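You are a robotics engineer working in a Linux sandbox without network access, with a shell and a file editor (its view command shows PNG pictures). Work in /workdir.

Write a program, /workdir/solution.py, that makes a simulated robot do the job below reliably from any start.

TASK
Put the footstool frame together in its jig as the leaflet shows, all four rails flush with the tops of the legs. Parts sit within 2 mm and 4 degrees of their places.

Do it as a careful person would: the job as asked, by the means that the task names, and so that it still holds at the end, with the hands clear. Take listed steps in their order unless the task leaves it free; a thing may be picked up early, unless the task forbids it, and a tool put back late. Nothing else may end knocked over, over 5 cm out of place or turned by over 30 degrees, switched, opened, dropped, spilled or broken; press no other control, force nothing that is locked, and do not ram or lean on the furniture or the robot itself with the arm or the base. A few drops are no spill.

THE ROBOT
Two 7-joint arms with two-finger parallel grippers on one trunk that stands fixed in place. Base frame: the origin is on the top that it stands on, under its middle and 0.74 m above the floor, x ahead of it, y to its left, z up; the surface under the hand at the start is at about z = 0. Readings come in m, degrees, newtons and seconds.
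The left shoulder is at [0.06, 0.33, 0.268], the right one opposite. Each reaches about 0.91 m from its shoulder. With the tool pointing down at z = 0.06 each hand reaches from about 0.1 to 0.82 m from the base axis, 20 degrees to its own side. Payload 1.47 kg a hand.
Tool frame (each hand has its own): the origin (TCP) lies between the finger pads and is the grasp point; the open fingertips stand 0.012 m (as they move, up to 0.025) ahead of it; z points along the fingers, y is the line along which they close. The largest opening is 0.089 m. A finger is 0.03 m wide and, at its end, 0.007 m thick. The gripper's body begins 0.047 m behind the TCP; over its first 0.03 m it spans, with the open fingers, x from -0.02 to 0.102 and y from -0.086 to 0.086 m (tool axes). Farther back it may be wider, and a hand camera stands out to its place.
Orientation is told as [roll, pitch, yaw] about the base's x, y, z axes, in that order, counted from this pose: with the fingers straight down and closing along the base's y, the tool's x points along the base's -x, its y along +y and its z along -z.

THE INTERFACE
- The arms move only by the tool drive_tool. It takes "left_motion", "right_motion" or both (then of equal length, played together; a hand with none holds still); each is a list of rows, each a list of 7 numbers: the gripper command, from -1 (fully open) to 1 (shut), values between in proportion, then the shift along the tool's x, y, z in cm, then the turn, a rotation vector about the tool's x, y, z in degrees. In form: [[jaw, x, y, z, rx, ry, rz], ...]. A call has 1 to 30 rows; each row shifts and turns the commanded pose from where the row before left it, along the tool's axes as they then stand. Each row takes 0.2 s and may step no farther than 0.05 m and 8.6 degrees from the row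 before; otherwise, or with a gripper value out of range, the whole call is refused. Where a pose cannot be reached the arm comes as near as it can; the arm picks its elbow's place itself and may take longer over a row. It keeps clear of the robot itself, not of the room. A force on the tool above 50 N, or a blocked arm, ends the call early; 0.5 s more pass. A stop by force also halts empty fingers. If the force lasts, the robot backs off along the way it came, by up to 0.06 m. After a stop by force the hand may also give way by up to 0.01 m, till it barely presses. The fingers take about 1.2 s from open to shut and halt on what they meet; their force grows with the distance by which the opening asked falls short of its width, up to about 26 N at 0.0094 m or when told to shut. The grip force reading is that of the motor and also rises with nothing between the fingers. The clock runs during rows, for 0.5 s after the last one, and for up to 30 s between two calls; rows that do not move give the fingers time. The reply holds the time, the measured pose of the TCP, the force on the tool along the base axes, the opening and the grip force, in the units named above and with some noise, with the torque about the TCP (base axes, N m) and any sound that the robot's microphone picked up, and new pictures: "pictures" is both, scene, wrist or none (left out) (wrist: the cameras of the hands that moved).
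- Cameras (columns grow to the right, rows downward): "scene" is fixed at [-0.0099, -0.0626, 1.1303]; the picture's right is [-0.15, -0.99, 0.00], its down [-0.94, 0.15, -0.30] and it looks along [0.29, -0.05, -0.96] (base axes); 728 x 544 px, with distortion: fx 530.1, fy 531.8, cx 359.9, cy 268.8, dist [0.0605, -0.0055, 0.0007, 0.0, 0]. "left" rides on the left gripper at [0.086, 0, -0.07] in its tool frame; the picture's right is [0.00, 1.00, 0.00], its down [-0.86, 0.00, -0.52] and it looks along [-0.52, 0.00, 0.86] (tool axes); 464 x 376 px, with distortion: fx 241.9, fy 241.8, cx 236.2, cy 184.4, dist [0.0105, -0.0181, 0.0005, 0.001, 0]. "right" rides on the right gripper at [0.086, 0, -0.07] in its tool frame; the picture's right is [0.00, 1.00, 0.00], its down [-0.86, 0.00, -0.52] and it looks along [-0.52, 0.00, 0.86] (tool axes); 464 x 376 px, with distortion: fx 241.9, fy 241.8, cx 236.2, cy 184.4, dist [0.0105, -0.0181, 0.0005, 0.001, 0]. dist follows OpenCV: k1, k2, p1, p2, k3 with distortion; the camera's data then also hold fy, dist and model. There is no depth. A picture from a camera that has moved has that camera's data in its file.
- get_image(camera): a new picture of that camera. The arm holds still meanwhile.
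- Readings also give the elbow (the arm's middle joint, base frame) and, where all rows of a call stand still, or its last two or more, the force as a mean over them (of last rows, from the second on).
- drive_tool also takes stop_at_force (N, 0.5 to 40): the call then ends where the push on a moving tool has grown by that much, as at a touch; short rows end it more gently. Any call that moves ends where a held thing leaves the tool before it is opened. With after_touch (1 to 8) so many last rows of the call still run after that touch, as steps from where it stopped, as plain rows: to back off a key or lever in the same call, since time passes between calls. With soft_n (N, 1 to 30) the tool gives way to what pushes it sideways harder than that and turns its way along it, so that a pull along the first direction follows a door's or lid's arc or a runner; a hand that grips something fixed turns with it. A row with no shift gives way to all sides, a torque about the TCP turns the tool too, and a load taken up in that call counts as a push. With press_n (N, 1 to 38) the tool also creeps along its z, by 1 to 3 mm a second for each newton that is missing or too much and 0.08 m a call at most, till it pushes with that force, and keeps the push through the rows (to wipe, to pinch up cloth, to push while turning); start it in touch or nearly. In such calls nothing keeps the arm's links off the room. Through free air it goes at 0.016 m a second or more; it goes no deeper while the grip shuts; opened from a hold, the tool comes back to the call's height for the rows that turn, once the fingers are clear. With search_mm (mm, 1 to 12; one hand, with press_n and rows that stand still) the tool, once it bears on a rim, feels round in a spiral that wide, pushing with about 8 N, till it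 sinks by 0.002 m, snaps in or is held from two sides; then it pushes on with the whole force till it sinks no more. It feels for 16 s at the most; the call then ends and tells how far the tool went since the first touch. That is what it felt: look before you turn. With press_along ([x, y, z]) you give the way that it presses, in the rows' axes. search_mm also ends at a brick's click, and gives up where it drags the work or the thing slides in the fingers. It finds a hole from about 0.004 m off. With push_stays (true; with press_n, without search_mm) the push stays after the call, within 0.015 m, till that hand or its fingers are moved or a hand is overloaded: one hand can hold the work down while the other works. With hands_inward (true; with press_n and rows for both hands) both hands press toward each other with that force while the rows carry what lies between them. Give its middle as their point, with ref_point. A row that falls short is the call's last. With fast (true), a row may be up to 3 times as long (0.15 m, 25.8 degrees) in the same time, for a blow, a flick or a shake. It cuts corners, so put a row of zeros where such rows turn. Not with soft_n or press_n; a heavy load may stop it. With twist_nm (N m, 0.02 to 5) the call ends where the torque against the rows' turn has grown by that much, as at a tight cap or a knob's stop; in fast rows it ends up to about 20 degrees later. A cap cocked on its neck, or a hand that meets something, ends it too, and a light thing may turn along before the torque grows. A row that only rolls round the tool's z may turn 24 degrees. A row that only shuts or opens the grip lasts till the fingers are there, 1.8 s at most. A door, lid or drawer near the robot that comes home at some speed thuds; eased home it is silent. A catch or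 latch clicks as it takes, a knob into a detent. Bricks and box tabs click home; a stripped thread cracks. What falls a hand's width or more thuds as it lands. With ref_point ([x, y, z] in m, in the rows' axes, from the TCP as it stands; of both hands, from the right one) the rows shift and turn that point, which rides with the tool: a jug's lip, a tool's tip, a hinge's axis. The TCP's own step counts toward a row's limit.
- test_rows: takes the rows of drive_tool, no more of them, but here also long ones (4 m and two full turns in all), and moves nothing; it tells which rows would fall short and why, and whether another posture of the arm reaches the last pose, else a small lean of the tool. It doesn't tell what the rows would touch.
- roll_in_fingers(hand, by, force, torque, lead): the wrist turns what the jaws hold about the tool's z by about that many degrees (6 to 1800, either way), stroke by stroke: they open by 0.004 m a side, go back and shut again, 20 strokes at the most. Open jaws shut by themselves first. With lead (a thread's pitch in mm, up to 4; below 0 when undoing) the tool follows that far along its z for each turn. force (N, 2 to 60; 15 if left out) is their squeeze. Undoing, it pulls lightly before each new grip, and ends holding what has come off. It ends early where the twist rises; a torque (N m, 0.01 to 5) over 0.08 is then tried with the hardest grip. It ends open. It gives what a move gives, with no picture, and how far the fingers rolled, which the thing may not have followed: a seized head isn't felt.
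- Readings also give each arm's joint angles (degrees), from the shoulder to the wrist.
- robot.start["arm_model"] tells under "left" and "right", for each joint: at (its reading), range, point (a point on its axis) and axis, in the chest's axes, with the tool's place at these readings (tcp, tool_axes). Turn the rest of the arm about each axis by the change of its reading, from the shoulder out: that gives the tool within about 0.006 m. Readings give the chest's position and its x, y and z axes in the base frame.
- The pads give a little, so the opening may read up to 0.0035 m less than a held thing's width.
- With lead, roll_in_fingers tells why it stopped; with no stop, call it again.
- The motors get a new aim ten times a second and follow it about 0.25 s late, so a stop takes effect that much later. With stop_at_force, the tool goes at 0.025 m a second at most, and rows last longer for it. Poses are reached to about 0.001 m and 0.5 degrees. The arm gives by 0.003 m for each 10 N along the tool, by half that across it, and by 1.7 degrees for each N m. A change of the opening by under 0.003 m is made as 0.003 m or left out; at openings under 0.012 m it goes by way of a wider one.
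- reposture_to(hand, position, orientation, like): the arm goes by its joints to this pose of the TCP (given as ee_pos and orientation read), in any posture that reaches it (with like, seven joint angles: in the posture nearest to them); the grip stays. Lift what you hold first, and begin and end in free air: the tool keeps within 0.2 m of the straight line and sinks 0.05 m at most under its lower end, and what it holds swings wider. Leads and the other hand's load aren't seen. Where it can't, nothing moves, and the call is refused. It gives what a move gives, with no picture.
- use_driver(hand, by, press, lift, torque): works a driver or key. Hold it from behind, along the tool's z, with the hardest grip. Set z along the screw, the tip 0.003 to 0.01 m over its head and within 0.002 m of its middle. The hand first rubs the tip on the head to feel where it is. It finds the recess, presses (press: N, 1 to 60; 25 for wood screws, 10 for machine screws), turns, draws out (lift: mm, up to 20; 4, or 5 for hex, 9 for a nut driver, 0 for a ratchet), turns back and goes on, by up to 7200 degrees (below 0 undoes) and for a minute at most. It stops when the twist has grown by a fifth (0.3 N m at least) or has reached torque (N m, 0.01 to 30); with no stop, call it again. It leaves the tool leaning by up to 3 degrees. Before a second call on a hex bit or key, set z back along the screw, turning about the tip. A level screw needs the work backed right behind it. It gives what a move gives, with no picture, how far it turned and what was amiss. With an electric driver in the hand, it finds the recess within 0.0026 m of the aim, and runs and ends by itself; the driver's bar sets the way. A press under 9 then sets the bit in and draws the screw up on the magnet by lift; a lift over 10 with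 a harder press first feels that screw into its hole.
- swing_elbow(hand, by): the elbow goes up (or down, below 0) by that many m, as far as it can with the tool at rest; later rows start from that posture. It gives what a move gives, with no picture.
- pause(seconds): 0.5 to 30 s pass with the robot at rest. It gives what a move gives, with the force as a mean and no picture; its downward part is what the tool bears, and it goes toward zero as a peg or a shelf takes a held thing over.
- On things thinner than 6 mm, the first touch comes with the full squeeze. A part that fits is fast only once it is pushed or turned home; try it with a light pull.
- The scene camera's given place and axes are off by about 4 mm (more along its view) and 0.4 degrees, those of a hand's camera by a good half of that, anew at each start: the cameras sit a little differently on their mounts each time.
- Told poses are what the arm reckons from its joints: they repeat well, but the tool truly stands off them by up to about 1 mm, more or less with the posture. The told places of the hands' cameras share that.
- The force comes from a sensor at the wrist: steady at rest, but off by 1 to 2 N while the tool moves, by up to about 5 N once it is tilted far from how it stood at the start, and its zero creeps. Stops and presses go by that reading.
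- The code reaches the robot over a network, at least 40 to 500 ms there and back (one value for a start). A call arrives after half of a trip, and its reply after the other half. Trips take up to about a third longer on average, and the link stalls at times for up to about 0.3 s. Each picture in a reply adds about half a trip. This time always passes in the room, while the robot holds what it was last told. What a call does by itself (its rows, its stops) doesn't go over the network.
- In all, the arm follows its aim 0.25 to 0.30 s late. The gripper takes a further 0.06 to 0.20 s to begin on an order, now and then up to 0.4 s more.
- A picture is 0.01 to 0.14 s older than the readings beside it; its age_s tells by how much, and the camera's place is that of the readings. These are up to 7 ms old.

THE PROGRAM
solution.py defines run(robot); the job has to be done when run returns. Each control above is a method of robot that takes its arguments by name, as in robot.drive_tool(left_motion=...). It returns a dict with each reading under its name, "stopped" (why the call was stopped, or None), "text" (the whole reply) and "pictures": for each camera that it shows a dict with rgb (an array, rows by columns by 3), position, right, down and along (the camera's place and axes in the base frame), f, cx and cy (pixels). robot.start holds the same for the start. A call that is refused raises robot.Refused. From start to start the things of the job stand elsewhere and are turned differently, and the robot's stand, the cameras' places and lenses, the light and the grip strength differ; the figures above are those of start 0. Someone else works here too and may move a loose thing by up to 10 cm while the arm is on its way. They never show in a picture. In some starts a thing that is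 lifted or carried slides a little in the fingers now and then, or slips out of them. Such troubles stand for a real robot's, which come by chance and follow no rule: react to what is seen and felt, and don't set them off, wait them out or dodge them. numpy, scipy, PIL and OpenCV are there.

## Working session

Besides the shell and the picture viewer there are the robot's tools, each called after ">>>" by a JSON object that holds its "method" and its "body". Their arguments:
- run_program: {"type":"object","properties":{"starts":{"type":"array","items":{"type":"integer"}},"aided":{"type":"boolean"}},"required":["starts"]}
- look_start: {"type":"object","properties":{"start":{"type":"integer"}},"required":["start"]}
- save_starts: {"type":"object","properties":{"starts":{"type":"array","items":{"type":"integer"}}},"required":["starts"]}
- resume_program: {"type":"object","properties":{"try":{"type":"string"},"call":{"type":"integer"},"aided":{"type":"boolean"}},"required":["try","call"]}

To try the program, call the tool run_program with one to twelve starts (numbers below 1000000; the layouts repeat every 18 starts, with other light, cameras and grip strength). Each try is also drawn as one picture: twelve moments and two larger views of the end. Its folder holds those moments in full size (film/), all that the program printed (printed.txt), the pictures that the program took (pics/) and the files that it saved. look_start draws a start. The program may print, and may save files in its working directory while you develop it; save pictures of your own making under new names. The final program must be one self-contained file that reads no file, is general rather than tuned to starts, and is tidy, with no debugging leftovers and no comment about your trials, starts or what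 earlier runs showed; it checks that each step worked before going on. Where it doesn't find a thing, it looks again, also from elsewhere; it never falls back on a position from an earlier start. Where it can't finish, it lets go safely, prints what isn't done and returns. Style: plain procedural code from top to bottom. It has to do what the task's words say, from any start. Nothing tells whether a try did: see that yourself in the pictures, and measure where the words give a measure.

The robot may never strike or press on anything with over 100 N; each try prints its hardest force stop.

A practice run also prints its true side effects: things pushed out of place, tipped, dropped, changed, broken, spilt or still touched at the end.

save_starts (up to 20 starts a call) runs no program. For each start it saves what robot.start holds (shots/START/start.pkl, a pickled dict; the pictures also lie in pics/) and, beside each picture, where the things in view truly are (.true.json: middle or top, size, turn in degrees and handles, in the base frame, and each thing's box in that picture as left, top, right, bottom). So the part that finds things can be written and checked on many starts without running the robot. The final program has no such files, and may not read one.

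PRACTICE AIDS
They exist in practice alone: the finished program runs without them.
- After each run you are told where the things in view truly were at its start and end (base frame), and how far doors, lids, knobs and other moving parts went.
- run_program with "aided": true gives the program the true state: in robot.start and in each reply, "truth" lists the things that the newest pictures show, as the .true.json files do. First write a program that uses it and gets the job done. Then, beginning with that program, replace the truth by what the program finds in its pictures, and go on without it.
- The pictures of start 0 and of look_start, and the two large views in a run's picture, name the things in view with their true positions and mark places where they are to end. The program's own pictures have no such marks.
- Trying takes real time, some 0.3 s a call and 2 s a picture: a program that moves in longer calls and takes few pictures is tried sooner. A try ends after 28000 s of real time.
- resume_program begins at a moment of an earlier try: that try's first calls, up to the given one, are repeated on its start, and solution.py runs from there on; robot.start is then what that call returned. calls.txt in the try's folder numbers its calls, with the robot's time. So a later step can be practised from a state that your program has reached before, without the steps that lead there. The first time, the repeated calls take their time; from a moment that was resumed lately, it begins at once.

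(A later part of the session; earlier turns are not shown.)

```bash
cd /workdir && cat src/3_vision.py
```

```text
# ---------------------------------------------------------------- pictures

MOUNT = shift(0.086, 0, -0.07) @ turn(Z, 90) @ turn(X, -31.14)
SHADE_AND_HUES = np.float32([[1 / 3, 1 / 3, 1 / 3], [2, -2, 0], [0, 1.3, -1.3]]).T


def make_view(job, hand, picture, opening):
    """A hand camera's picture with its pose and the pixels that the hand itself leaves free."""
    told = shift(*picture["position"])
    told[:3, :3] = Rotation.from_matrix(np.transpose([picture[key] for key in ("right", "down", "along")])).as_matrix()
    rgb = cv2.GaussianBlur(picture["rgb"].astype(np.float32), (0, 0), 0.6)
    tones = np.log(rgb + 10) @ SHADE_AND_HUES
    tones[..., 1:] = cv2.GaussianBlur(tones[..., 1:], (0, 0), 0.8)
    view = {"hand": hand, "lens": picture, "tool": told @ inv(MOUNT), "camera": told @ job["camera_error"][hand],
            "rgb": rgb, "tones": tones, "fingers": finger_boxes(opening), "free": np.zeros(rgb.shape[:2], np.uint8)}
    view["free"][4:-16, 4:-4] = 1
    for bounds in view["fingers"]:
        corners = project(view, moved(view["tool"], skin(bounds[None], 0.01) * [1.1, 1, 1.05]))
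        cv2.fillConvexPoly(view["free"], cv2.convexHull(corners.clip(-2000, 2000).astype(np.int32)), 0)
    field = edge_field(tones) * view["free"]
    view["edges"] = cv2.GaussianBlur(np.float32(np.dstack([field.real, field.imag])), (0, 0), 1.0)
    return view


def project(view, points):
    local = moved(inv(view["camera"]), points)
    depth = np.maximum(local[..., 2], 1e-3)
    x, y, lens = local[..., 0] / depth, local[..., 1] / depth, view["lens"]
    k1, k2, p1, p2 = lens["dist"][:4]
    square = np.minimum(x * x + y * y, 3)
    gain = 1 + k1 * square + k2 * square ** 2 + 2 * np.clip(p1 * y + p2 * x, -0.01, 0.01)
    return np.stack([lens["f"] * (x * gain + p2 * square) + lens["cx"],
                     lens["fy"] * (y * gain + p1 * square) + lens["cy"]], -1)


def sample(image, pixels, mode=cv2.INTER_LINEAR):
    return cv2.remap(image, pixels.clip(-9, 9999).astype(np.float32), None, mode)


def as_complex(vectors):
    return vectors[..., 0] + 1j * vectors[..., 1]


def edge_field(tones):
    """For each pixel the edge's normal as a squared complex number, about 1 long where the edge is clear."""
    gx, gy = (cv2.Sobel(tones, cv2.CV_32F, dx, 1 - dx, scale=1 / 8) for dx in (1, 0))
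    energy = (gx * gx + gy * gy).sum(2)
    return ((gx + 1j * gy) ** 2).sum(2) / (0.5 * energy + cv2.GaussianBlur(energy, (0, 0), 2) + 0.025 ** 2)


# ---------------------------------------------------------------- fitting edges

def in_sight(view, kind, pose):
    pixels = project(view, moved(pose, SHAPES[kind]["points"][::7]))
    return ((pixels > 0) & (pixels < view["free"].shape[::-1])).all(1).any()


def hidden(points, eye, pose, boxes, margin):
    """Which points a body hides from the eye."""
    local = moved(inv(pose), points)[:, None]
    rays = moved(inv(pose), eye[None]) - local + 1e-12
    a, b = (boxes[:, 0] - margin - local) / rays, (boxes[:, 1] + margin - local) / rays
    enter, leave = np.minimum(a, b).max(2), np.maximum(a, b).min(2)
    return ((enter < leave) & (leave > 0) & (enter < 1)).any(1)


def visible_edges(view, kind, pose, others):
    """Index, pixel and pixel step along the edge of each edge point in sight."""
    shape, eye = SHAPES[kind], view["camera"][:3, 3]
    points = moved(pose, shape["points"])
    pixels = project(view, points)
    index = np.nonzero(((pixels > 5) & (pixels < np.subtract(view["free"].shape[::-1], (6, 18)))).all(1))[0]
    bodies = [(pose, shape["boxes"], -5e-5), (view["tool"], view["fingers"], 0.0003)]
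    for body in bodies + [(at, SHAPES[other]["boxes"], 0.002) for other, at in others]:
        index = index[~hidden(points[index], eye, *body)]
    steps = project(view, points[index] + 0.005 * shape["tangents"][index] @ pose[:3, :3].T) - pixels[index]
    return index, as_complex(pixels[index]), as_complex(steps)


def clear_edges(view, kind, pose, others):
    """The edge points in sight that have no other edge close beside them, with their normals in the picture."""
    index, pixels, steps = visible_edges(view, kind, pose, others)
    along = steps / (np.abs(steps) + 1e-9)
    offsets = (pixels[None] - pixels[:, None]) / along[:, None]
    edge = SHAPES[kind]["edge"][index]
    crowded = ((np.abs(offsets.imag) < 2.2) & (np.abs(offsets.real) < 0.7 * np.abs(steps))
               & (np.abs((along[None] / along[:, None]).real) > 0.85) & (edge[None] != edge[:, None]))
    keep = ~crowded.any(1) & (np.abs(steps) > 0.7)
    if kind == "jig":
        keep &= SHAPES[kind]["points"][index, 2] > JIG_TOP - 1e-4
    return index[keep], pixels[keep], 1j * along[keep]


def find_edges(view, pixels, normals, reach):
    """Along each normal, the offset of the best edge nearby, its contrast, and which side is the brighter."""
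    offsets = np.arange(-reach - 1.5, reach + 1.6, 0.5)
    profile = 0
    for aside in (-0.8, 0, 0.8):
        spots = pixels[:, None] + normals[:, None] * (offsets + 1j * aside)
        profile = profile + sample(view["rgb"], np.dstack([spots.real, spots.imag]), cv2.INTER_CUBIC) / 3
    slope = profile[:, 2:] - profile[:, :-2]
    contrast = np.linalg.norm(slope @ (SHADE_AND_HUES * [1.7, 1.3, 1.3]), axis=2) / (profile.mean((1, 2))[:, None] + 25)
    before, here, after = contrast[:, :-2], contrast[:, 1:-1], contrast[:, 2:]
    peaks = np.where((here >= before) & (here > after), here, 0)
    best = np.arange(len(pixels)), (np.sqrt(peaks) * np.exp(-0.7 * (offsets[2:-2] / reach) ** 2)).argmax(1)
    fine = 0.25 * (before - after)[best] / np.minimum((before - 2 * here + after)[best], -1e-9)
    return offsets[2:-2][best[1]] + fine.clip(-0.5, 0.5), peaks[best], np.sign(slope[:, 1:-1].sum(2)[best])


def best_match(views, kind, poses):
    """Of a stack of similar poses, the one whose edges run best along the edges in the pictures."""
    shape, score = SHAPES[kind], np.zeros(len(poses))
    for view in views:
        if not in_sight(view, kind, poses[0]):
            continue
        shown = ~hidden(moved(poses[0], shape["points"]), view["camera"][:3, 3], poses[0], shape["boxes"], -5e-5)
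        points, tangents, edges = (shape[key][shown][::2] for key in ("points", "tangents", "edge"))
        weights = np.bincount(edges)[edges] ** -0.4
        steps = as_complex(project(view, moved(poses[0], points + 0.002 * tangents)) - project(view, moved(poses[0], points)))
        seen = as_complex(sample(view["edges"], project(view, moved(poses, points))))
        score += (seen / np.exp(2j * np.angle(1j * steps))).real @ weights
    return poses[score.argmax()]


def fit_edges(views, bodies, move, spreads, others=(), reaches=(3, 2, 1.5)):
    """Fit values, expected within their spreads of zero, so that the bodies, moved by move(view, values), lie on
    the pictures' edges. Returns the values, the share of edge points that found an edge, and how many are in sight.
    One more value, fitted along, is how far blur pushes every edge toward its brighter side."""
    spreads = np.append(spreads, 0.2)
    scaled, share, count = np.zeros(len(spreads)), 0.0, 0
    nudges = np.vstack([np.zeros(len(spreads)), 1e-3 * np.eye(len(spreads))[:-1]])
    for reach in reaches:
        slopes, gaps, trusts, edges = [], [], [], []
        for view in views:
            if not any(in_sight(view, *body) for body in bodies):
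                continue
            moves = np.array([move(view, values[:-1]) for values in (scaled + nudges) * spreads])
            for number, (kind, pose) in enumerate(bodies):
                rest = [(other, moves[0] @ at) for other, at in bodies if at is not pose]
                index, pixels, normals = clear_edges(view, kind, moves[0] @ pose, rest + list(others))
                if len(index) < 8:
                    continue
                offsets, contrast, brighter = find_edges(view, pixels, normals, reach)
                across = (as_complex(project(view, moved(moves @ pose, SHAPES[kind]["points"][index]))) / normals).real
                slopes.append(np.column_stack([(across[1:] - across[0]).T / 1e-3, brighter * spreads[-1]]))
                gaps.append(offsets - brighter * spreads[-1] * scaled[-1])
                trusts.append(np.clip(contrast / 0.04 - 0.7, 0, 1))
                edges.append(SHAPES[kind]["edge"][index] + 100 * number)
        if not slopes:
            return np.zeros(len(spreads) - 1), 0.0, 0
        slopes, gaps, trusts, edges = map(np.concatenate, (slopes, gaps, trusts, edges))
        step = np.zeros(len(spreads))
        for width in reach * np.array([1, 0.7, 0.5, 0.35, 0.3, 0.3]):
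            weights = trusts / (1 + ((gaps - slopes @ step) / width) ** 2) ** 2
            step = np.linalg.solve(slopes.T @ (slopes * weights[:, None]) + np.eye(len(step)),
                                   slopes.T @ (weights * gaps) - scaled)
        scaled += step
        share = np.average(trusts * (np.abs(gaps - slopes @ step) < 0.8), weights=np.bincount(edges)[edges] ** -0.4)
        count = len(gaps)
    return (scaled * spreads)[:-1], share, count


def about(frame, values):
    """A small move, told in a frame, as it acts in the base frame."""
    return frame @ twist(values) @ inv(frame)


def refine(views, kind, pose, spreads, others=(), reaches=(3, 2, 1.5), frame=None):
    """A pose fitted to the pictures, with its share and count of edge points. The spreads hold in the frame given,
    or else along the base's axes at the pose."""
    frame = shift(*pose[:3, 3]) if frame is None else frame
    values, share, count = fit_edges(views, [(kind, pose)], lambda _, change: about(frame, change), spreads, others, reaches)
    return about(frame, values) @ pose, share, count


ON_TABLE = (0.005, 0.005, 0.0005, 0.05, 0.05, 4)


def locate(job, view):
    """Correct a view's pose so that the jig and what sits in it appear where they are known to be."""
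    fixed = [("jig", job["jig"])] + [(part["kind"], part["pose"]) for part in job["parts"] if part["state"] == "seated"]
    others = [(part["kind"], part["pose"]) for part in job["parts"] if part["state"] in ("loose", "held")]
    values, share, count = fit_edges([view], fixed, lambda _, change: inv(about(view["tool"], change)),
                                     (0.001, 0.001, 0.001, 0.1, 0.1, 0.15), others)
    if share < 0.5 or count < 40:
        return False
    correction = about(view["tool"], values)
    view["tool"], view["camera"] = correction @ view["tool"], correction @ view["camera"]
    note('locate', (values * [1e3, 1e3, 1e3, 1, 1, 1]).round(2), round(share, 2), count)  # dev
    return True


def bodies_of(job, but):
    """Kind and pose of all known things that may hide the given one."""
    bodies = [(kind, job[kind]) for kind in ("jig", "leaflet") if job[kind] is not None and kind != but]
    return bodies + [(part["kind"], part["pose"]) for part in job["parts"] if part is not but and part["state"] != "lost"]


# ---------------------------------------------------------------- finding things on the table

CELL = 0.003
TABLE = np.array([[-0.06, -0.8], [0.78, 0.8]])


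def level_map(views, height, area, channels=slice(3)):
    """The edges of all views drawn onto a level plane, where only those at that height agree."""
    xs, ys = (np.arange(low, high, CELL) for low, high in area.T)
    grid = np.dstack(np.broadcast_arrays(xs[None], ys[:, None], height))
    total, weight = 0, 0.5
    for view in views:
        pixels = project(view, grid)
        free = cv2.erode(sample(view["free"], pixels, cv2.INTER_NEAREST), np.ones((3, 3)))
        trust = free * np.minimum(1, 0.5 / np.linalg.norm(grid - view["camera"][:3, 3], axis=2)) ** 3
        total = total + edge_field(sample(view["tones"], pixels)[..., channels]) * trust
        weight = weight + trust
    return (total / weight).astype(np.complex64)


def guesses(field, area, kind, rest, yaws, count, side=1):
    """The poses at which the outline of a shape's top (side 1) or bottom (side -1) best matches a level map."""
    shape = SHAPES[kind]
    points, tangents = moved(rest, shape["points"]), shape["tangents"] @ rest[:3, :3].T
    top = side * points[:, 2] > (side * points[:, 2]).max() - 1e-4
    weights = np.bincount(shape["edge"][top])[shape["edge"][top]] ** -0.4
    size = [fft.next_fast_len(length + 75) for length in field.shape]
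    spectrum = fft.fft2(field, size)
    best, best_yaw = np.zeros(field.shape, np.float32), np.zeros(field.shape)
    for yaw in yaws:
        spin = np.exp(1j * np.radians(yaw))
        cells = np.round(as_complex(points[top]) * spin / CELL)
        pattern = np.zeros(size, np.complex64)
        np.add.at(pattern, (cells.imag.astype(int), cells.real.astype(int)),
                  (1j * as_complex(tangents[top]) * spin) ** 2 * weights / weights.sum())
        score = fft.ifft2(spectrum * fft.fft2(pattern).conj()).real[:len(field), :field.shape[1]]
        best_yaw[score > best] = yaw
        best = np.maximum(best, score)
    rows, columns = np.nonzero((best == cv2.dilate(best, np.ones((7, 7)))) & (best > 0.1))
    order = np.argsort(-best[rows, columns])[:count]
    return [shift(*(area[0] + CELL * np.array([column, row]))) @ turn(Z, best_yaw[row, column]) @ rest
            for row, column in zip(rows[order], columns[order])]


def find_jig(job, views):
    """Find the jig, and with it how each camera sits on its mount."""
    def move(view, values):
        error = values[6:12] if view["hand"] == "left" else values[12:]
        return inv(about(view["camera"], error)) @ about(guess, values)

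    spreads = ON_TABLE + (0.002, 0.002, 0.003, 0.2, 0.2, 0.25) * 2
    for guess in guesses(level_map(views, JIG_TOP, TABLE), TABLE, "jig", np.eye(4), np.arange(-90, 90, 2.5), 3):
        values, share, count = fit_edges(views, [("jig", guess)], move, spreads, reaches=(4, 3, 2, 1.5))
        if share > 0.6 and count > 500:
            job["jig"] = guess @ twist(values)
            job["camera_error"] = {"left": twist(values[6:12]), "right": twist(values[12:])}
            for view in views:
                view["camera"] = view["camera"] @ job["camera_error"][view["hand"]]
            note('jig', show(job["jig"]), round(share, 2), *map(show, job["camera_error"].values()))  # dev
            return


def find_leaflet(views):
    """The leaflet's board, from its lower edge and then its two sloping sides."""
    field, rest = level_map(views, 0.005, TABLE, slice(1, 3)), shift(z=0.005) @ turn(Y, LEAFLET_LEAN)
    slides = np.array([shift(x, y) @ turn(Z, yaw) @ rest for y in steps(0.09, 0.004)
                       for x in steps(0.003, 0.003) for yaw in steps(0.7, 0.7)])
    fits = [refine(views, "leaflet", best_match(views, "leaflet", guess @ slides), ON_TABLE)
            for guess in guesses(field, TABLE, "leaflet", np.eye(4), np.arange(-40, 41, 1.5), 5, side=-1)]
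    pose, share, count = max(fits, key=lambda fit: fit[1] ** 2 * fit[2], default=(None, 0, 0))
    note('leaflet', show(pose), round(share, 2), count)  # dev
    return pose if share > 0.6 and count > 150 else None


RESTS = {"leg": [(shift(z=LEG_HEIGHT / 2), 90, 7.5), (shift(z=LEG_WIDTH / 2) @ turn(Y, 90), 180, 4)],
         "long": [(shift(z=RAIL_HEIGHT / 2), 180, 2), (shift(z=RAIL_THICK / 2) @ turn(X, 90), 180, 2)],
         "short": [(shift(z=RAIL_HEIGHT / 2), 180, 2.5), (shift(z=RAIL_THICK / 2) @ turn(X, 90), 180, 2.5)]}


WOOD_TONES = {"leg": (0.55, -0.20, -0.13), "long": (0.45, 0.01, 0.07), "short": (0.03, 0.11, -0.07), None: (0, 0, 0)}


def wood_of(views, kind, pose, others):
    """The kind of part whose wood the top of this pose shows, judged against the table round it."""
    shape, found = SHAPES[kind], []
    points = moved(pose, shape["points"] - 0.003 * shape["outwards"])
    points = points[points[:, 2] > points[:, 2].max() - 0.002] + 0.0035 * Z
    ring = (np.exp(1j * np.linspace(0, 2 * np.pi, 60)) * np.array([[0.05], [0.08], [0.11]])).ravel()
    ring = np.column_stack([ring.real, ring.imag, 0 * ring.real]) + pose[:3, 3] * [1, 1, 0]
    for view in views:
        tones = []
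        for spots in (points, ring):
            pixels = project(view, spots)[None]
            shown = sample(view["free"], pixels, cv2.INTER_NEAREST)[0] > 0
            for other, at in others:
                shown[shown] = ~hidden(spots[shown], view["camera"][:3, 3], at, SHAPES[other]["bounds"][None], 0.002)
            tones.append(sample(view["tones"], pixels)[0, shown])
        if min(map(len, tones)) > 20:
            found.append(np.median(tones[0], axis=0) - np.median(tones[1], axis=0))
    tone = np.median(found, axis=0) if found else np.zeros(3)
    return min(WOOD_TONES, key=lambda wood: np.linalg.norm((tone - WOOD_TONES[wood]) * [0.3, 1, 1]))


def overlaps(kind, pose, others):
    points = moved(pose, skin(SHAPES[kind]["bounds"][None] + [[0.004], [-0.004]], 0.01))
    return any(distance_to_box(moved(inv(at), points), SHAPES[other]["bounds"]).min() < 0.001 or
               other == "leaflet" and inside(BEHIND_LEAFLET, moved(inv(at), points)).any() for other, at in others)


BEHIND_LEAFLET = box((0, 0.2), (-0.2, 0.2), (-0.1, 0.3))[None]


def steps(limit, step):
    """Values from -limit to limit, the smallest first."""
    return sorted(np.arange(-round(limit / step), round(limit / step) + 1) * step, key=abs)


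def slid_to_match(views, kind, pose):
    """The pose moved on the table, first across and then along the part, to where it matches best."""
    along = pose[:3, 2 if kind == "leg" else 0]
    if abs(along[2]) > 0.7:
        return pose
    across = np.cross(Z, along)
    pose = best_match(views, kind, np.array([shift(*(slide * across)) @ about(shift(*pose[:3, 3]), (0, 0, 0, 0, 0, yaw)) @ pose
                                             for slide in steps(0.015, 0.0015) for yaw in steps(3, 1)]))
    return best_match(views, kind, np.array([shift(*(slide * along)) @ pose for slide in steps(0.021, 0.0015)]))


def find_parts(views, kind, area, others, count):
    """Poses of up to so many parts of a kind that stand or lie on the table beside the known things."""
    ground, fits = level_map(views, 0.0, area), []
    for rest, period, step in RESTS[kind]:
        height = 2 * rest[2, 3]
        upright_leg = height > 0.1
        field = level_map(views, height, area) + (0 if upright_leg else 0.6 * ground)
        fitted = 0
        for guess in guesses(field, area, kind, rest, np.arange(0, period, step), 80):
            if fitted > 3 * count or overlaps(kind, guess, others) or wood_of(views, kind, guess, others) != kind:
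                continue
            fitted += 1
            for pose in [guess] if upright_leg else [guess, guess @ turn(X, 180)]:
                pose, share, points = refine(views, kind, slid_to_match(views, kind, pose), ON_TABLE, others)
                fits.append((share * points / (points + 30), pose))
    found = []
    for share, pose in sorted(fits, key=lambda fit: -fit[0]):
        if share > 0.4 and len(found) < count and not overlaps(kind, pose, [(kind, at) for at in found]):
            found.append(pose)
            note('found', kind, show(pose), round(share, 2))  # dev
    return found
```

```bash
cd /workdir && cat src/4_plan.py
```

```text
# ---------------------------------------------------------------- choosing moves

PARK = (-30, 0.27, 0.42)
SYMMETRY = {"leg": (0, 90, 180, 270), "long": (0, 180), "short": (0, 180)}
BACK_OFF = 0.075


def seats(job, kind):
    """Where the parts of a kind belong."""
    across, along, level = NOTCH_AT["short"], NOTCH_AT["long"], FRAME_TOP - RAIL_HEIGHT / 2
    places = {"leg": [shift(x, y, FRAME_TOP - LEG_HEIGHT / 2) for x in (across, -across) for y in (-along, along)],
              "long": [shift(x, 0, level) @ turn(Z, 90) for x in (across, -across)],
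              "short": [shift(0, y, level) for y in (-along, along)]}
    return [job["jig"] @ place for place in places[kind]]


def open_seats(job, kind):
    taken = [part["pose"] for part in job["parts"] if part["state"] == "seated" and part["kind"] == kind]
    return [seat for seat in seats(job, kind) if all(apart(seat, pose)[0] > 0.03 for pose in taken)]


def upright(pose):
    return pose[2, 2] > 0.95


def grasps(kind, pose, seating):
    """Ways to take a part as it rests: the tool's pose on it, the width gripped, and a cost. Those for seating are
    deep, nearly straight down, and keep a rail's nearer end in the camera's sight."""
    axis, frame = np.abs(pose[2, :3]).argmax(), np.eye(4)
    standing_leg = kind == "leg" and axis == 2
    up, along = np.eye(3)[axis] * np.sign(pose[2, axis]), Z if kind == "leg" and axis != 2 else X
    frame[:3, :3] = np.column_stack([along, np.cross(up, along), up])
    length, width, tall = np.abs(np.diff(SHAPES[kind]["bounds"], axis=0)[0] @ frame[:3, :3])
    if standing_leg:
        yaws, offsets, depths = SYMMETRY[kind], [0], [0.049]
    elif seating:
        yaws, offsets, depths = (0, 180), [0.04, 0.055] if kind == "long" else [0.028], [0.03]
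    else:
        yaws, offsets, depths = (0, 180), np.linspace(-1, 1, 7) * (length / 2 - 0.02), [0.03, 0.0085][:1 + (axis == 2)]
    fingers = finger_boxes(width)
    tips, body = skin(fingers[:1], 1), skin(np.vstack([PALM, fingers[[3, 7]]]), 0.01)
    found = []
    for yaw, offset, depth, pitch in itertools.product(yaws, offsets, depths, steps(15 if seating else 45, 15)):
        tool = frame @ turn(Z, yaw) @ shift(-offset, 0, tall / 2) @ turn(Y, pitch) @ DOWN
        reach = tall / 2 - (moved(inv(frame) @ tool, tips)[:, 2]).min()
        tool = shift(*up * (reach - min(depth, tall - 0.003))) @ tool
        if distance_to_box(moved(tool, body), SHAPES[kind]["bounds"]).min() > 0.004:
            found.append((tool, width, abs(pitch) / 15 + 20 * abs(offset) + 3 * (depth < 0.01)))
    return found


def effort(job, hand, tools, opening, skip=(), lift=OVER_PARTS):
    """For each tool pose, how hard it is to come in, work there and lift away; infinite where it can't be done."""
    tools, points = np.array(tools), hand_points(opening)
    cost = np.zeros(len(tools))
    above = raised(tools, lift)
    for poses in (tools, tools @ shift(z=-0.03), tools @ shift(z=-BACK_OFF), above):
        left = np.nonzero(np.isfinite(cost))[0]
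        if len(left):
            joints, reached = postures(job["arms"][hand], poses[left])
            room = room_for_points(job, hand, poses[left], points, skip)
            arm_room = room_for_arm(job, hand, joints, points)
            spare = np.degrees(np.abs(joints[..., None] - job["arms"][hand]["limits"]).min(2))
            spare = np.minimum(spare[:, :6].min(1), 170 - np.degrees(np.abs(joints[:, 6])))
            here = (0.012 / np.maximum(room, 1e-4) + 0.01 / np.maximum(arm_room, 1e-4) + 20 / (np.abs(spare) + 3)
                    + np.degrees(np.abs(joints[:, 6])) / 200)
            cost[left] = np.maximum(cost[left], np.where(reached & (room > 0.002) & (arm_room > 0.004) & (spare > 0.5), here, np.inf))
    return cost


def with_hands_parked(job):
    return dict(job, reading={**job["reading"], **job["parked"]})


def ways_to_take(job, hand, part, seating):
    """The grasps that a hand can use on a loose part, each with its cost and the opening to come down with."""
    found, ways = [], grasps(part["kind"], part["pose"], seating)
    tools, width = [part["pose"] @ way[0] for way in ways], ways[0][1]
    for spare, extra in ((0.02, 0.0), (0.011, 0.5), (0.006, 1.5)):
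        costs = effort(job, hand, tools, width + spare, [part])
        found += [(cost + way[2] + extra, way[0], width + spare) for cost, way in zip(costs, ways) if np.isfinite(cost)]
    best = {id(grasp): (cost, grasp, opening) for cost, grasp, opening in sorted(found, key=lambda way: -way[0])}
    return sorted(best.values(), key=lambda way: way[0])


def best_seat(job, hand, kind, grasp):
    """The open seat, turned as suits the hand best with this grasp, and its cost."""
    places = [(seat @ turn(Z, yaw), rank) for rank, seat in enumerate(open_seats(job, kind)) for yaw in SYMMETRY[kind]]
    width = LEG_WIDTH if kind == "leg" else RAIL_THICK
    costs = effort(job, hand, [place @ grasp for place, _ in places], width + 0.015) + [0.3 * rank for _, rank in places]
    return places[costs.argmin()][0], costs.min()


def seating_moves(job, part):
    """Ways to take a loose part and seat it directly, best first."""
    moves = []
    for hand in HANDS if upright(part["pose"]) else ():
        for cost, grasp, opening in ways_to_take(job, hand, part, seating=True):
            cost += best_seat(job, hand, part["kind"], grasp)[1]
            moves.append({"cost": cost, "hand": hand, "part": part, "grasp": grasp, "opening": opening})
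    return sorted((move for move in moves if np.isfinite(move["cost"])), key=lambda move: move["cost"])


def free_spots(job, part):
    """Upright poses on the table for a part, well clear of everything else."""
    shape = SHAPES[part["kind"]]
    spots = np.array([shift(x, job["jig"][1, 3] + y, shape["bounds"][1, 2]) @ turn(Z, yaw) for yaw in range(0, 360, 45)
                      for x in np.arange(0.13, 0.54, 0.05) for y in steps(0.5, 0.05)])
    cloud = moved(spots, skin(shape["bounds"][None], 0.03))
    room = np.min([distance_to_box(moved(inv(pose), cloud), bounds).min(1) for pose, bounds in obstacles(job, [part])], axis=0)
    return spots[(room > 0.04) & (cloud[..., 0].max(1) < 0.62) & (cloud[..., 0].min(1) > 0.05)]


def spots_for(job, hand, part, grasp, opening):
    """The free spots on which a hand can stand a part with this grasp, the easiest first."""
    spots = free_spots(job, part)
    spots = spots[(spots @ grasp)[:, 2, 2] < -0.3]
    if len(spots) == 0:
        return spots
    costs = effort(job, hand, spots @ grasp, opening, [part]) + np.linalg.norm(spots[:, :2, 3] - part["pose"][:2, 3], axis=1)
    return spots[np.argsort(costs)[:np.isfinite(costs).sum()]]


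def best_spot(job, hand, part, grasp, opening):
    """Where a hand can stand a part so that it can be seated from there; None if nowhere."""
    for spot in spots_for(job, hand, part, grasp, opening)[:12]:
        there = dict(part, pose=spot, state="loose")
        if seating_moves(dict(job, parts=[there if one is part else one for one in job["parts"]]), there):
            return spot
    return None


def standing_moves(job, part):
    """Ways to take a loose part by any grasp and stand it where it can be taken for seating."""
    ways = sorted(((way, hand) for hand in HANDS for way in ways_to_take(job, hand, part, seating=False)),
                  key=lambda entry: entry[0][0])
    for (cost, grasp, opening), hand in [entry for entry in ways if entry[0][1][2, 2] < -0.3][:12]:
        spot = best_spot(job, hand, part, grasp, opening)
        if spot is not None:
            yield {"cost": cost, "hand": hand, "part": part, "grasp": grasp, "opening": opening, "spot": spot}


def with_hand_at(job, hand, joints, opening):
    return dict(job, reading={**job["reading"], hand + "_joint angles": np.degrees(joints), hand + "_gripper_width": opening})


def best_meeting(job, giver, part, grasp, width):
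    """A pose in the air at which the other hand can take a part over with a grasp for seating, and that grasp."""
    taker, kind = other_hand(giver), part["kind"]
    ways = [way for way in grasps(kind, np.eye(4), seating=True) if abs(way[0][2, 2]) > 0.99]
    lengthwise = turn(Y, 90) if kind == "leg" else np.eye(4)
    poses = np.array([shift(0.36, y, 0.36) @ turn(Z, yaw) @ turn(Y, tilt) @ turn(X, roll) @ lengthwise
                      for y in (0, -0.1, 0.1) for yaw in range(0, 360, 30) for tilt in ((-45, 45) if kind == "leg" else (0,))
                      for roll in range(0, 360, 90 if kind == "leg" else 15)])
    giving = effort(job, giver, poses @ grasp, width + 0.03, [part], lift=0.0)
    poses, giving = poses[np.isfinite(giving)], giving[np.isfinite(giving)]
    options = [(cost + more + way[2], pose, way) for way in ways if len(poses)
               for pose, cost, more in zip(poses, giving, effort(job, taker, poses @ way[0], way[1] + 0.03, [part], lift=0.0))]
    for cost, pose, (second, second_width, _) in sorted(options, key=lambda option: option[0])[:25]:
        joints = postures(job["arms"][giver], [pose @ grasp])[0][0]
        there = with_hand_at(job, giver, joints, width + 0.02)
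        if np.isfinite(cost + effort(there, taker, [pose @ second], second_width + 0.025, [part], lift=0.0)[0]):
            return pose, second, cost
    return None, None, np.inf


def passing_moves(job, part):
    """Ways to take a loose part and turn it upright by passing it to the other hand."""
    ways = sorted(((way, hand) for hand in HANDS for way in ways_to_take(job, hand, part, seating=False)),
                  key=lambda entry: entry[0][0] - 40 * min(np.linalg.norm(entry[0][1][:3, 3]), 0.06))
    for (cost, grasp, opening), hand in ways[:12]:
        pose, second, more = best_meeting(job, hand, part, grasp, gripped_width(part["kind"], grasp))
        if pose is not None:
            yield {"cost": cost + more, "hand": hand, "part": part, "grasp": grasp, "opening": opening, "pass": True}


def gripped_width(kind, grasp):
    return np.abs(np.diff(SHAPES[kind]["bounds"], axis=0)[0]) @ np.abs(grasp[:3, 1]).round()


def possible_moves(job, kind):
    """Moves toward seating one more part of a kind: directly, else by way of a better place or grasp, else by
    first taking away a neighbour."""
    job = with_hands_parked(job)
    loose = [part for part in job["parts"] if part["state"] == "loose"]
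    wanted = [part for part in loose if part["kind"] == kind]
    if not wanted:
        return
    yield from sorted((move for part in wanted for move in seating_moves(job, part)[:3]), key=lambda move: move["cost"])
    for moves in (standing_moves, passing_moves):
        for part in wanted:
            yield from moves(job, part)
    for part in sorted(loose, key=lambda one: min(apart(one["pose"], other["pose"])[0] for other in wanted))[len(wanted):][:2]:
        yield from standing_moves(job, part)
```

```bash
cd /workdir && cat src/5_task.py
```

```text
# ---------------------------------------------------------------- looking

OPEN = 0.0888
SURVEY = [(-40, 0.30, 0.42, 0, 15), (0, 0.36, 0.42, 0, 15), (35, 0.36, 0.42, 0, 15), (72, 0.30, 0.42, 0, 15),
          (50, 0.34, 0.40, 110, 5), (-20, 0.36, 0.40, -80, 5)]
SECOND_SURVEY = [(-70, 0.30, 0.36, 0, 10), (-30, 0.42, 0.36, 0, 20), (15, 0.46, 0.38, 0, 20), (50, 0.46, 0.36, 0, 10),
                 (60, 0.32, 0.34, 60, 0), (10, 0.26, 0.34, -60, 0)]


def look(job, hand, tag=''):
    job["reading"] = job["robot"].pause(seconds=0.5)
    view = make_view(job, hand, job["robot"].get_image(camera=hand)["pictures"][hand], opening_of(job, hand))
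    view["reading"] = tool_of(job, hand)
    keep(tag, view, job)  # dev
    return view


def commanded(view, tool):
    """The pose to ask for so that the tool comes to a pose found in this view."""
    return view["reading"] @ inv(view["tool"]) @ tool


def park(job, hand):
    goal = pose_by_base(job, hand, *PARK)
    return close(job["aim"][hand], goal, 0.01, 3) or travel(job, hand, goal)


def tour(job, stations):
    """Views from both hands at the given stations."""
    views = []
    for hand in HANDS:
        park(job, other_hand(hand))
        set_jaw(job, hand, OPEN)
        for station in stations:
            if follow_route(job, hand, pose_by_base(job, hand, *station)):
                views.append(look(job, hand, 'tour'))
        park(job, hand)
    return views


def parts_in(job, state, kind=None):
    return [part for part in job["parts"] if part["state"] == state and kind in (None, part["kind"])]


def remeasure(job, views, part):
    """Fit a seated part anew; returns the share of its edges found."""
    spreads = (0.0007, 0.0007, 0.0003, 0.15, 0.15, 1 if part["kind"] == "leg" else 0.4)
    pose, share, count = refine(views, part["kind"], part["pose"], spreads, bodies_of(job, part), (2, 1.5))
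    note('remeasure', part["kind"], show(inv(job["jig"]) @ pose), round(share, 2), count)  # dev
    if share > 0.45 and count > 40:
        part["pose"] = pose
    return share


def survey(job):
    """Find everything afresh, looking from more places if something is missing."""
    views = []
    for stations in (SURVEY, SECOND_SURVEY):
        views += tour(job, stations)
        if job["jig"] is None:
            find_jig(job, views)
        if job["jig"] is None:
            continue
        if job["leaflet"] is None:
            job["leaflet"] = find_leaflet(views)
        job["parts"] = parts_in(job, "seated")
        job["parts"] = [part for part in job["parts"] if remeasure(job, views, part) > 0.45]
        for kind, count in COUNT.items():
            for seat in open_seats(job, kind):
                part = {"kind": kind, "pose": seat, "state": "seated"}
                if remeasure(job, views, part) > 0.6:
                    job["parts"].append(part)
            missing = count - len(parts_in(job, "seated", kind))
            if missing:
                job["parts"] += [{"kind": kind, "pose": pose, "state": "loose"}
                                 for pose in find_parts(views, kind, TABLE, bodies_of(job, None), missing)]
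        if len(job["parts"]) == sum(COUNT.values()):
            return


def recheck(job, view, part):
    """Fit a loose part anew in a close view; it counts as lost if it is no longer there."""
    pose, share, count = refine([view], part["kind"], part["pose"], (0.003, 0.003, 0.0005, 0.1, 0.1, 2),
                                bodies_of(job, part), (5, 3, 2, 1.5))
    note('recheck', part["kind"], show(inv(part["pose"]) @ pose), round(share, 2), count)  # dev
    if count > 30 and share > 0.5:
        part["pose"] = pose
        return True
    if count > 60 and share < 0.3:
        part["state"] = "lost"
    return False


# ---------------------------------------------------------------- taking and letting go

def holds(job, hand):
    return abs(opening_of(job, hand) + 0.001 - job["load"][hand]["width"]) < 0.004


def measure_grip(view, part, spreads, reaches=(3, 2, 1.5), start=None):
    """A held part's pose in the tool frame, and the share of its edges found there."""
    pose = view["tool"] @ (part["grip"] if start is None else start)
    pose, share, count = refine([view], part["kind"], pose, spreads, reaches=reaches, frame=view["tool"])
    return inv(view["tool"]) @ pose, share * (count > 15)


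def follow_grip(view, part):
    """Keep track of a held part that may have slid in the fingers; returns whether it was seen."""
    grip, share = measure_grip(view, part, (0.003, 0.0003, 0.003, 0.1, 2, 0.15))
    slides = np.array([view["tool"] @ shift(x, 0, z) @ turn(Y, pitch) @ part["grip"] for x in steps(0.012, 0.0015)
                       for z in steps(0.016, 0.002) for pitch in steps(8, 1)])
    start = inv(view["tool"]) @ best_match([view], part["kind"], slides)
    slid, slid_share = measure_grip(view, part, (0.003, 0.0003, 0.003, 0.1, 2, 0.15), start=start)
    note('grip', show(grip @ inv(part["grip"])), round(share, 2), 'slid', show(slid @ inv(part["grip"])), round(slid_share, 2))  # dev
    if slid_share > share + 0.05:
        grip, share = slid, slid_share
    if close(inv(grip), inv(part["grip"]), 0.001, 0.7):
        grip, share = measure_grip(view, part, (0.0005, 0.0003, 0.0002, 0.1, 0.15, 0.15), (2, 1.5))
    if share > 0.4:
        part["grip"], part["pose"] = grip, view["tool"] @ grip
    note('   grip now', show(grip), round(share, 2))  # dev
    return share > 0.4


def back_away(job, hand):
    drive(job, hand, [job["aim"][hand] @ shift(z=-0.01)], step=0.005)
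    drive(job, hand, [job["aim"][hand] @ shift(z=0.01 - BACK_OFF)], step=0.02)


def let_go(job, hand, opening):
    """Open the fingers and draw them off the part."""
    part, job["load"][hand] = job["load"][hand], None
    set_jaw(job, hand, part["width"] + 0.006)
    if opening > part["width"] + 0.009:
        set_jaw(job, hand, opening)
    back_away(job, hand)


def close_on(job, hand, part, grasp, z_spread):
    """Grip a part that lies between the fingers and see how it sits; returns whether it is held."""
    set_jaw(job, hand, 0)
    part["grip"], part["width"] = inv(grasp), gripped_width(part["kind"], grasp)
    job["load"][hand] = part
    view = look(job, hand, 'gripped')
    start = inv(view["tool"]) @ part["pose"]
    start[1, 3] = part["grip"][1, 3]
    part["grip"], share = measure_grip(view, part, (0.002, 0.001, z_spread, 0.2, 0.2, 0.5), (5, 3, 2, 1.5), start)
    note('gripped', opening_of(job, hand), job["reading"][hand + "_grip_force"], show(part["grip"]), round(share, 2), force_of(job, hand))  # dev
    return holds(job, hand)


def take(job, move):
    """Pick up a loose part; returns whether it is in the hand."""
    hand, part, grasp = move["hand"], move["part"], move["grasp"]
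    set_jaw(job, hand, move["opening"])
    if not travel(job, hand, part["pose"] @ grasp @ shift(z=-BACK_OFF)) or not in_reach(job, hand, [part["pose"] @ grasp]):
        return False
    view = look(job, hand, 'above')
    near = [other for other in parts_in(job, "loose") if apart(other["pose"], part["pose"])[0] < 0.2]
    seen = [recheck(job, view, other) or other is not part for other in near]
    if not all(seen) or any(other["state"] == "lost" for other in near):
        part["state"] = "lost"
        return False
    goal = commanded(view, part["pose"] @ grasp)
    drive(job, hand, [goal @ shift(z=-BACK_OFF)])
    if drive(job, hand, [goal], step=0.005, stop_at_force=6) and recheck(job, look(job, hand, 'around'), part):
        if close_on(job, hand, part, grasp, 0.0005):
            part["state"] = "held"
            drive(job, hand, [raised(job["aim"][hand], 0.01)], step=0.005)
            return drive(job, hand, [raised(job["aim"][hand], 0.04)], step=0.02) and holds(job, hand)
        job["load"][hand] = None
        set_jaw(job, hand, move["opening"])
    part["state"] = "lost"
    back_away(job, hand)
    return False


def lower(job, hand, level, step, force):
    """Go straight down to a height of the TCP, or until the push has grown by a force; returns what is left to go."""
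    aim = job["aim"][hand]
    if aim[2, 3] > level:
        drive(job, hand, [raised(aim, level - aim[2, 3])], step=step, stop_at_force=force)
    note('lower', round((aim[2, 3] - level) * 1000, 1), '->', round((tool_of(job, hand)[2, 3] - level) * 1000, 1), force_of(job, hand), job["reading"][hand + "_wrist_torque"])  # dev
    return tool_of(job, hand)[2, 3] - level


def lower_to_rest(job, hand, level):
    """Go down until the load rests on something; returns how far above the expected height that is."""
    for _ in range(3):
        if lower(job, hand, level + 0.003, 0.002, 5) < 0.002:
            break
    return lower(job, hand, level - 0.003, 0.0007, 4) - 0.003


def stand_down(job, hand, spot, opening):
    """Put the held part on a spot of the table; returns whether it stands there."""
    part = job["load"][hand]
    if not travel(job, hand, raised(spot, 0.03) @ inv(part["grip"])) or not holds(job, hand):
        return False
    view = look(job, hand, 'spot')
    follow_grip(view, part)
    goal = commanded(view, spot @ inv(part["grip"]))
    drive(job, hand, [raised(goal, 0.02)], step=0.01)
    lower_to_rest(job, hand, goal[2, 3])
    part["pose"], part["state"] = spot, "loose"
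    let_go(job, hand, opening)
    return True


def pass_over(job, giver):
    """Pass the held part to the other hand in the air; returns whether that one has it now."""
    part, taker = job["load"][giver], other_hand(giver)
    pose, grasp, _ = best_meeting(with_hands_parked(job), giver, part, inv(part["grip"]), part["width"])
    if pose is None or not travel(job, giver, pose @ inv(part["grip"])) or not holds(job, giver):
        return False
    if not follow_grip(look(job, giver, 'offer'), part):
        return False
    first = dict(part)
    set_jaw(job, taker, gripped_width(part["kind"], grasp) + 0.025)
    if not travel(job, taker, part["pose"] @ grasp @ shift(z=-BACK_OFF)):
        return False
    for back in (0.04, 0.0, 0.0):
        view = look(job, taker, 'meet')
        pose, share, count = refine([view], part["kind"], part["pose"], (0.002, 0.002, 0.002, 1, 1, 1), reaches=(6, 4, 2, 1.5))
        note('meet', show(inv(part["pose"]) @ pose), share, count)  # dev
        part["pose"] = pose
        if share < 0.4 or not drive(job, taker, [commanded(view, pose @ grasp @ shift(z=-back))], step=0.005, stop_at_force=5):
            back_away(job, taker)
            return False
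    if not close_on(job, taker, part, grasp, 0.001):
        let_go(job, taker, OPEN)
        part.update(first)
        return False
    job["load"][giver] = first
    let_go(job, giver, first["width"] + 0.02)
    return park(job, giver)


def empty_hand(job, hand):
    """Stand what a hand still holds on a free spot of the table."""
    part = job["load"][hand]
    if holds(job, hand):
        drive(job, hand, [raised(job["aim"][hand], 0.05)], step=0.005, stop_at_force=10)
        park(job, other_hand(hand))
        follow_grip(look(job, hand, 'empty'), part)
        for spot in spots_for(with_hands_parked(job), hand, part, inv(part["grip"]), part["width"] + 0.02)[:5]:
            if stand_down(job, hand, spot, part["width"] + 0.02):
                return
    if not holds(job, hand):
        note('DROPPED', hand, part["kind"], show(tool_of(job, hand)), job["reading"]["text"])  # dev
        part["state"], job["load"][hand] = "lost", None


# ---------------------------------------------------------------- seating

RIMS = {"leg": [JIG_TOP - POCKET_FLOOR], "long": [RAIL_HEIGHT], "short": [RAIL_HEIGHT, RAIL_HEIGHT / 2]}


def fitted_seat(job, kind, seat, rim):
    """A seat moved to suit the parts that are in the jig, for passing the rim at that height above it."""
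    if kind == "leg":
        return seat
    legs = [moved(part["pose"], [[0, 0, LEG_HEIGHT / 2 - RAIL_HEIGHT / 2]])[0] for part in parts_in(job, "seated", "leg")]
    notches = [notch for part in parts_in(job, "seated", "long")
               for notch in moved(part["pose"], np.outer([-1, 1], NOTCH_AT["long"] * X))]
    joints = []
    for end in moved(seat, np.outer([-1, 1], NOTCH_AT[kind] * X)):
        nearest = [min(points, key=lambda point: np.linalg.norm(point - end)) for points in (legs, notches) if points]
        joints.append(nearest[0] if kind == "long" else np.average(nearest, axis=0, weights=(3, 1) if rim > 0.02 else (1, 3)))
    way = joints[1] - joints[0]
    return shift(*np.mean(joints, axis=0)[:2], seat[2, 3]) @ turn(Z, np.degrees(np.arctan2(way[1], way[0])))


def sight_seat(job, hand):
    """A view placed against the jig, with the held part and the parts close below measured in it."""
    part, view = job["load"][hand], look(job, hand, 'seat')
    if not holds(job, hand) or not follow_grip(view, part):
        return None
    locate(job, view)
    part["pose"] = view["tool"] @ part["grip"]
    for other in parts_in(job, "seated"):
        if part["kind"] != "leg" and apart(other["pose"], view["camera"])[0] < 0.23:
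            remeasure(job, [view], other)
    return view


def pass_rim(job, hand, seat, rim):
    """Tap the held part on a rim, a little differently each time, until it goes in. Returns the last view."""
    part = job["load"][hand]
    kind, topmost = part["kind"], rim == RIMS[part["kind"]][0]
    for attempt in range(24):
        if attempt % 3 == 0:
            if attempt and topmost:
                drive(job, hand, [raised(job["aim"][hand], 0.012)], step=0.006)
            view = sight_seat(job, hand)
            if view is None:
                return None
        aside = 0.00022 * np.sqrt(attempt) * np.exp(2.4j * attempt)
        target = fitted_seat(job, kind, seat, rim)
        hover = commanded(view, raised(target, rim + 0.002) @ shift(aside.real, aside.imag) @ inv(part["grip"]))
        if attempt % 3 == 0 and topmost:
            drive(job, hand, [raised(hover, 0.008)], step=0.01, degrees=3)
        drive(job, hand, [hover], step=0.003, stop_at_force=4)
        free = force_of(job, hand)[2]
        def err(): return show(inv(target) @ view["tool"] @ inv(view["reading"]) @ tool_of(job, hand) @ part["grip"])  # dev
        before = err(), job["reading"][hand + "_wrist_torque"]  # dev
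        left = lower(job, hand, hover[2, 3] - 0.008, 0.0008, 5 if kind == "leg" else 3)
        note('TAP', kind, rim, attempt, *before, err(), job["reading"]["stopped"] is not None, round(force_of(job, hand)[2] - free, 1), job["reading"][hand + "_wrist_torque"])  # dev
        if not holds(job, hand):
            return None
        if left < 0.0015 and not job["reading"]["stopped"] and force_of(job, hand)[2] - free < 2:
            return view
        drive(job, hand, [raised(job["aim"][hand], hover[2, 3] - job["aim"][hand][2, 3])], step=0.003)
    return None


def seat_load(job, hand):
    """Put the held part into a seat and let go; returns whether it is in."""
    part = job["load"][hand]
    kind = part["kind"]
    seat, cost = best_seat(with_hands_parked(job), hand, kind, inv(part["grip"]))
    if not np.isfinite(cost) or not travel(job, hand, raised(seat, RIMS[kind][0] + 0.02) @ inv(part["grip"])):
        return False
    for rim in RIMS[kind]:
        view = pass_rim(job, hand, seat, rim)
        if view is None:
            return False
        target = fitted_seat(job, kind, seat, rim)
        level = commanded(view, target @ inv(part["grip"]))[2, 3]
        if rim != RIMS[kind][-1]:
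            lower(job, hand, level + RIMS[kind][-1] + 0.003, 0.002, 5)
    if lower_to_rest(job, hand, level) > 0.0025:
        return False
    part["pose"], part["state"] = target, "seated"
    let_go(job, hand, part["width"] + 0.02)
    set_jaw(job, hand, OPEN)
    view = look(job, hand, 'seated')
    locate(job, view)
    for other in parts_in(job, "seated"):
        if other is not part and apart(other["pose"], part["pose"])[0] < 0.14:
            remeasure(job, [view], other)
    return remeasure(job, [view], part) > 0.45


# ---------------------------------------------------------------- the job

def carry_out(job, move):
    hand = move["hand"]
    note('MOVE', hand, move["part"]["kind"], show(move["part"]["pose"]), show(move["grasp"]), round(move["cost"], 1), move["opening"], list(move)[5:])  # dev
    if not park(job, other_hand(hand)) or not take(job, move):
        return False
    if "spot" in move:
        return stand_down(job, hand, move["spot"], move["opening"])
    if "pass" in move:
        if not pass_over(job, hand):
            return False
        hand = other_hand(hand)
    return seat_load(job, hand)


def same_move(a, b):
    return a["hand"] == b["hand"] and close(a["part"]["pose"] @ a["grasp"], b["part"]["pose"] @ b["grasp"], 0.006, 5)


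def assemble(job):
    """Seat the parts in the leaflet's order. After a setback, and at the end, everything is looked at afresh."""
    failed, surveyed = [], True
    for _ in range(30):
        kind = next((kind for kind in COUNT if open_seats(job, kind)), None)
        moves = possible_moves(job, kind) if kind else ()
        move = next((move for move in moves if not any(same_move(move, other) for other in failed)), None)
        if move is None and surveyed:
            return
        surveyed = False
        if move is not None:
            if carry_out(job, move):
                continue
            note('FAILED')  # dev
            untouched = move["part"]["state"] == "loose" and not job["reading"]["stopped"]
            if untouched:
                failed.append(dict(move, part=dict(move["part"])))
                continue
            for hand in HANDS:
                if job["load"][hand] is not None:
                    empty_hand(job, hand)
            if any(job["load"].values()):
                return
        survey(job)
        surveyed = True


def run(robot):
    job = {"robot": robot, "reading": robot.start, "arms": {hand: arm_model(robot.start, hand) for hand in HANDS},
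           "jig": None, "leaflet": None, "parts": [], "load": dict.fromkeys(HANDS), "jaw": dict.fromkeys(HANDS, -1.0),
           "camera_error": dict.fromkeys(HANDS, np.eye(4))}
    job["aim"] = {hand: tool_of(job, hand) for hand in HANDS}
    job["parked"] = {hand + "_joint angles": np.degrees(postures(job["arms"][hand], [pose_by_base(job, hand, *PARK)])[0][0])
                     for hand in HANDS}
    _JOB['job'] = job  # dev
    try:  # dev
        work(job)
    finally:  # dev
        dump()  # dev


def work(job):
    for hand in HANDS:
        drive(job, hand, [raised(job["aim"][hand], PARK[2] - job["aim"][hand][2, 3])])
    for hand in HANDS:
        reposture(job, hand, pose_by_base(job, hand, *PARK))
    survey(job)
    if job["jig"] is None:
        print("Not done: the jig was not found.")
        return
    assemble(job)
    for hand in HANDS:
        park(job, hand)
    missing = [f"{len(open_seats(job, kind))} {NAMES[kind]}" for kind in COUNT if open_seats(job, kind)]
    print("Not done, still to be seated: " + ", ".join(missing) if missing else "The frame is together in its jig.")
```

```bash
cd /workdir && cat lib.py data.py scenes.py v4.py mont.py build.sh; ls runs; nproc
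```

```text
import os
os.environ['OMP_NUM_THREADS']=os.environ['OPENBLAS_NUM_THREADS']='1'
for f in ('0_dev','1_base','2_arm','3_vision','4_plan','5_task'):
    if os.path.exists(f'/workdir/src/{f}.py'): exec(compile(open(f'/workdir/src/{f}.py').read(),f,'exec'))
from data import *
import pickle,glob,json,numpy as np
np.set_printoptions(precision=3,suppress=True,linewidth=170)
RUNS=sorted(glob.glob('runs/00[678]_start*'),key=lambda r:int(r.split('start')[1])%18)
NAME={'slotted leg':'leg','long oak rail':'long','short walnut rail':'short','footstool leaflet':'leaflet'}
def truth(k):
    T=[]
    for f in glob.glob(f'shots/{k%18}/pics/*.true.json'):
        for t in json.load(open(f))['things']:
            if t['name'] in NAME and not any(np.allclose(t['centre'],u[1],atol=.003) for u in T): T.append((NAME[t['name']],np.array(t['centre']),t['yaw']))
    if k%18==15 and sum(t[0]=='short' for t in T)<2: T.append(('short',np.array([0.196,-0.224,0.018]),-19.))
    return T
def log(r): return pickle.load(open(r+'/log.pkl','rb'))
def num(r): return int(r.split('start')[1])
# offline test scenes: (name, job, views, truth list)
from lib import *
def tours(r):
    L=log(r); out=[]; cur=[]
    for e in L:
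        if e['tag']=='tour' and not (len(cur)>=10 and e['hand']=='left' and cur[-1]['hand']=='right'): cur.append(e)
        else:
            if cur: out.append(cur)
            cur=[e] if e['tag']=='tour' else []
    if cur: out.append(cur)
    return out
def slim(r,ks):
    T=tours(r)
    for k in ks:
        pickle.dump(T[k],open(f'tmp/scene_{r.split("/")[1]}_{k}.pkl','wb'))
    print(r,[(k,len(t),round(t[0]['reading']['t'])) for k,t in enumerate(T)])
if __name__=='__main__':
    slim('runs/012_start1',[1,2,3,4,5]); slim('runs/012_start2',[1,2,3,4]); slim('runs/012_start0',[1,2,5]); slim('runs/012_start9',[1])
exec(open('lib.py').read())
import sys,time
D=[]
def note(*a):
    if a[0]=='found': D.append(a[-1])
for r in [RUNS[int(a)] for a in sys.argv[1:]]:
    job={'camera_error':{h:np.eye(4) for h in HANDS},'jig':None,'leaflet':None,'parts':[]}
    L=log(r);views=[make_view(job,h,p,op) for i,(h,p,t,op) in enumerate(L) if i%7<6]
    T=truth(num(r));t0=time.time()
    find_jig(job,views);t1=time.time()
    job['leaflet']=lf=find_leaflet(views);t2=time.time()
    tl=[t for t in T if t[0]=='leaflet'][0]
    s=f'{r[-8:]} lf '+('None' if lf is None else '%.0f'%np.linalg.norm(((lf@turn(Y,-30)@shift(0.093))[:2,3]-tl[1][:2])*1000))
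    for kind in COUNT:
        D.clear();s+=' |'+kind
        for i,p in enumerate(find_parts(views,kind,TABLE,bodies_of(job,None),COUNT[kind])):
            d=min((np.linalg.norm(c-p[:3,3]),k,i) for i,(k,c,y) in enumerate(T))
            good=d[0]<0.004 and d[1]==kind and (p[2,2]>0.9 or p[2,3]<0.01)
            s+=f' {D[i]:.2f}'+('' if good else f'[{d[1]}{d[0]*1000:.0f} z{p[2,3]*1000:.0f} {p[2,2]:.0f}]')
            if i<COUNT[kind]: job['parts'].append({'kind':kind,'pose':p,'state':'loose'})
    print(s,'%.0fs'%(time.time()-t0),flush=True)
    pickle.dump(job,open(f'tmp/job{num(r)%18}.pkl','wb'))
import sys,cv2,numpy as np
def mont(files,out,cols=3,s=1.0):
    ims=[]
    for f in files:
        im=cv2.imread(f)
        im=cv2.resize(im,None,fx=s,fy=s,interpolation=cv2.INTER_CUBIC)
        cv2.putText(im,'/'.join(f.split('/')[-3::2]),(5,15),0,0.5,(0,255,255),1); ims.append(im)
    H=max(i.shape[0] for i in ims);W=max(i.shape[1] for i in ims)
    rows=-(-len(ims)//cols)
    M=np.zeros((rows*H,cols*W,3),np.uint8)
    for k,im in enumerate(ims): M[k//cols*H:k//cols*H+im.shape[0],k%cols*W:k%cols*W+im.shape[1]]=im
    cv2.imwrite(out,M)
if __name__=='__main__':
    mont(sys.argv[4:],sys.argv[1],int(sys.argv[2]),float(sys.argv[3]))
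#!/bin/bash
cd /workdir; cat src/0_dev.py src/1_base.py src/2_arm.py src/3_vision.py src/4_plan.py src/5_task.py > solution.py; python -c "import ast;ast.parse(open('solution.py').read())"
002_start0
004_start0
005_start0
006_start1
007_start108
007_start110
007_start111
007_start112
007_start113
007_start114
007_start115
007_start116
007_start117
008_start118
008_start119
008_start120
008_start121
008_start122
008_start123
008_start124
008_start125
009_start9
010_start9
011_start0
011_start9
012_start0
012_start1
012_start2
012_start9
013_start0
2
```

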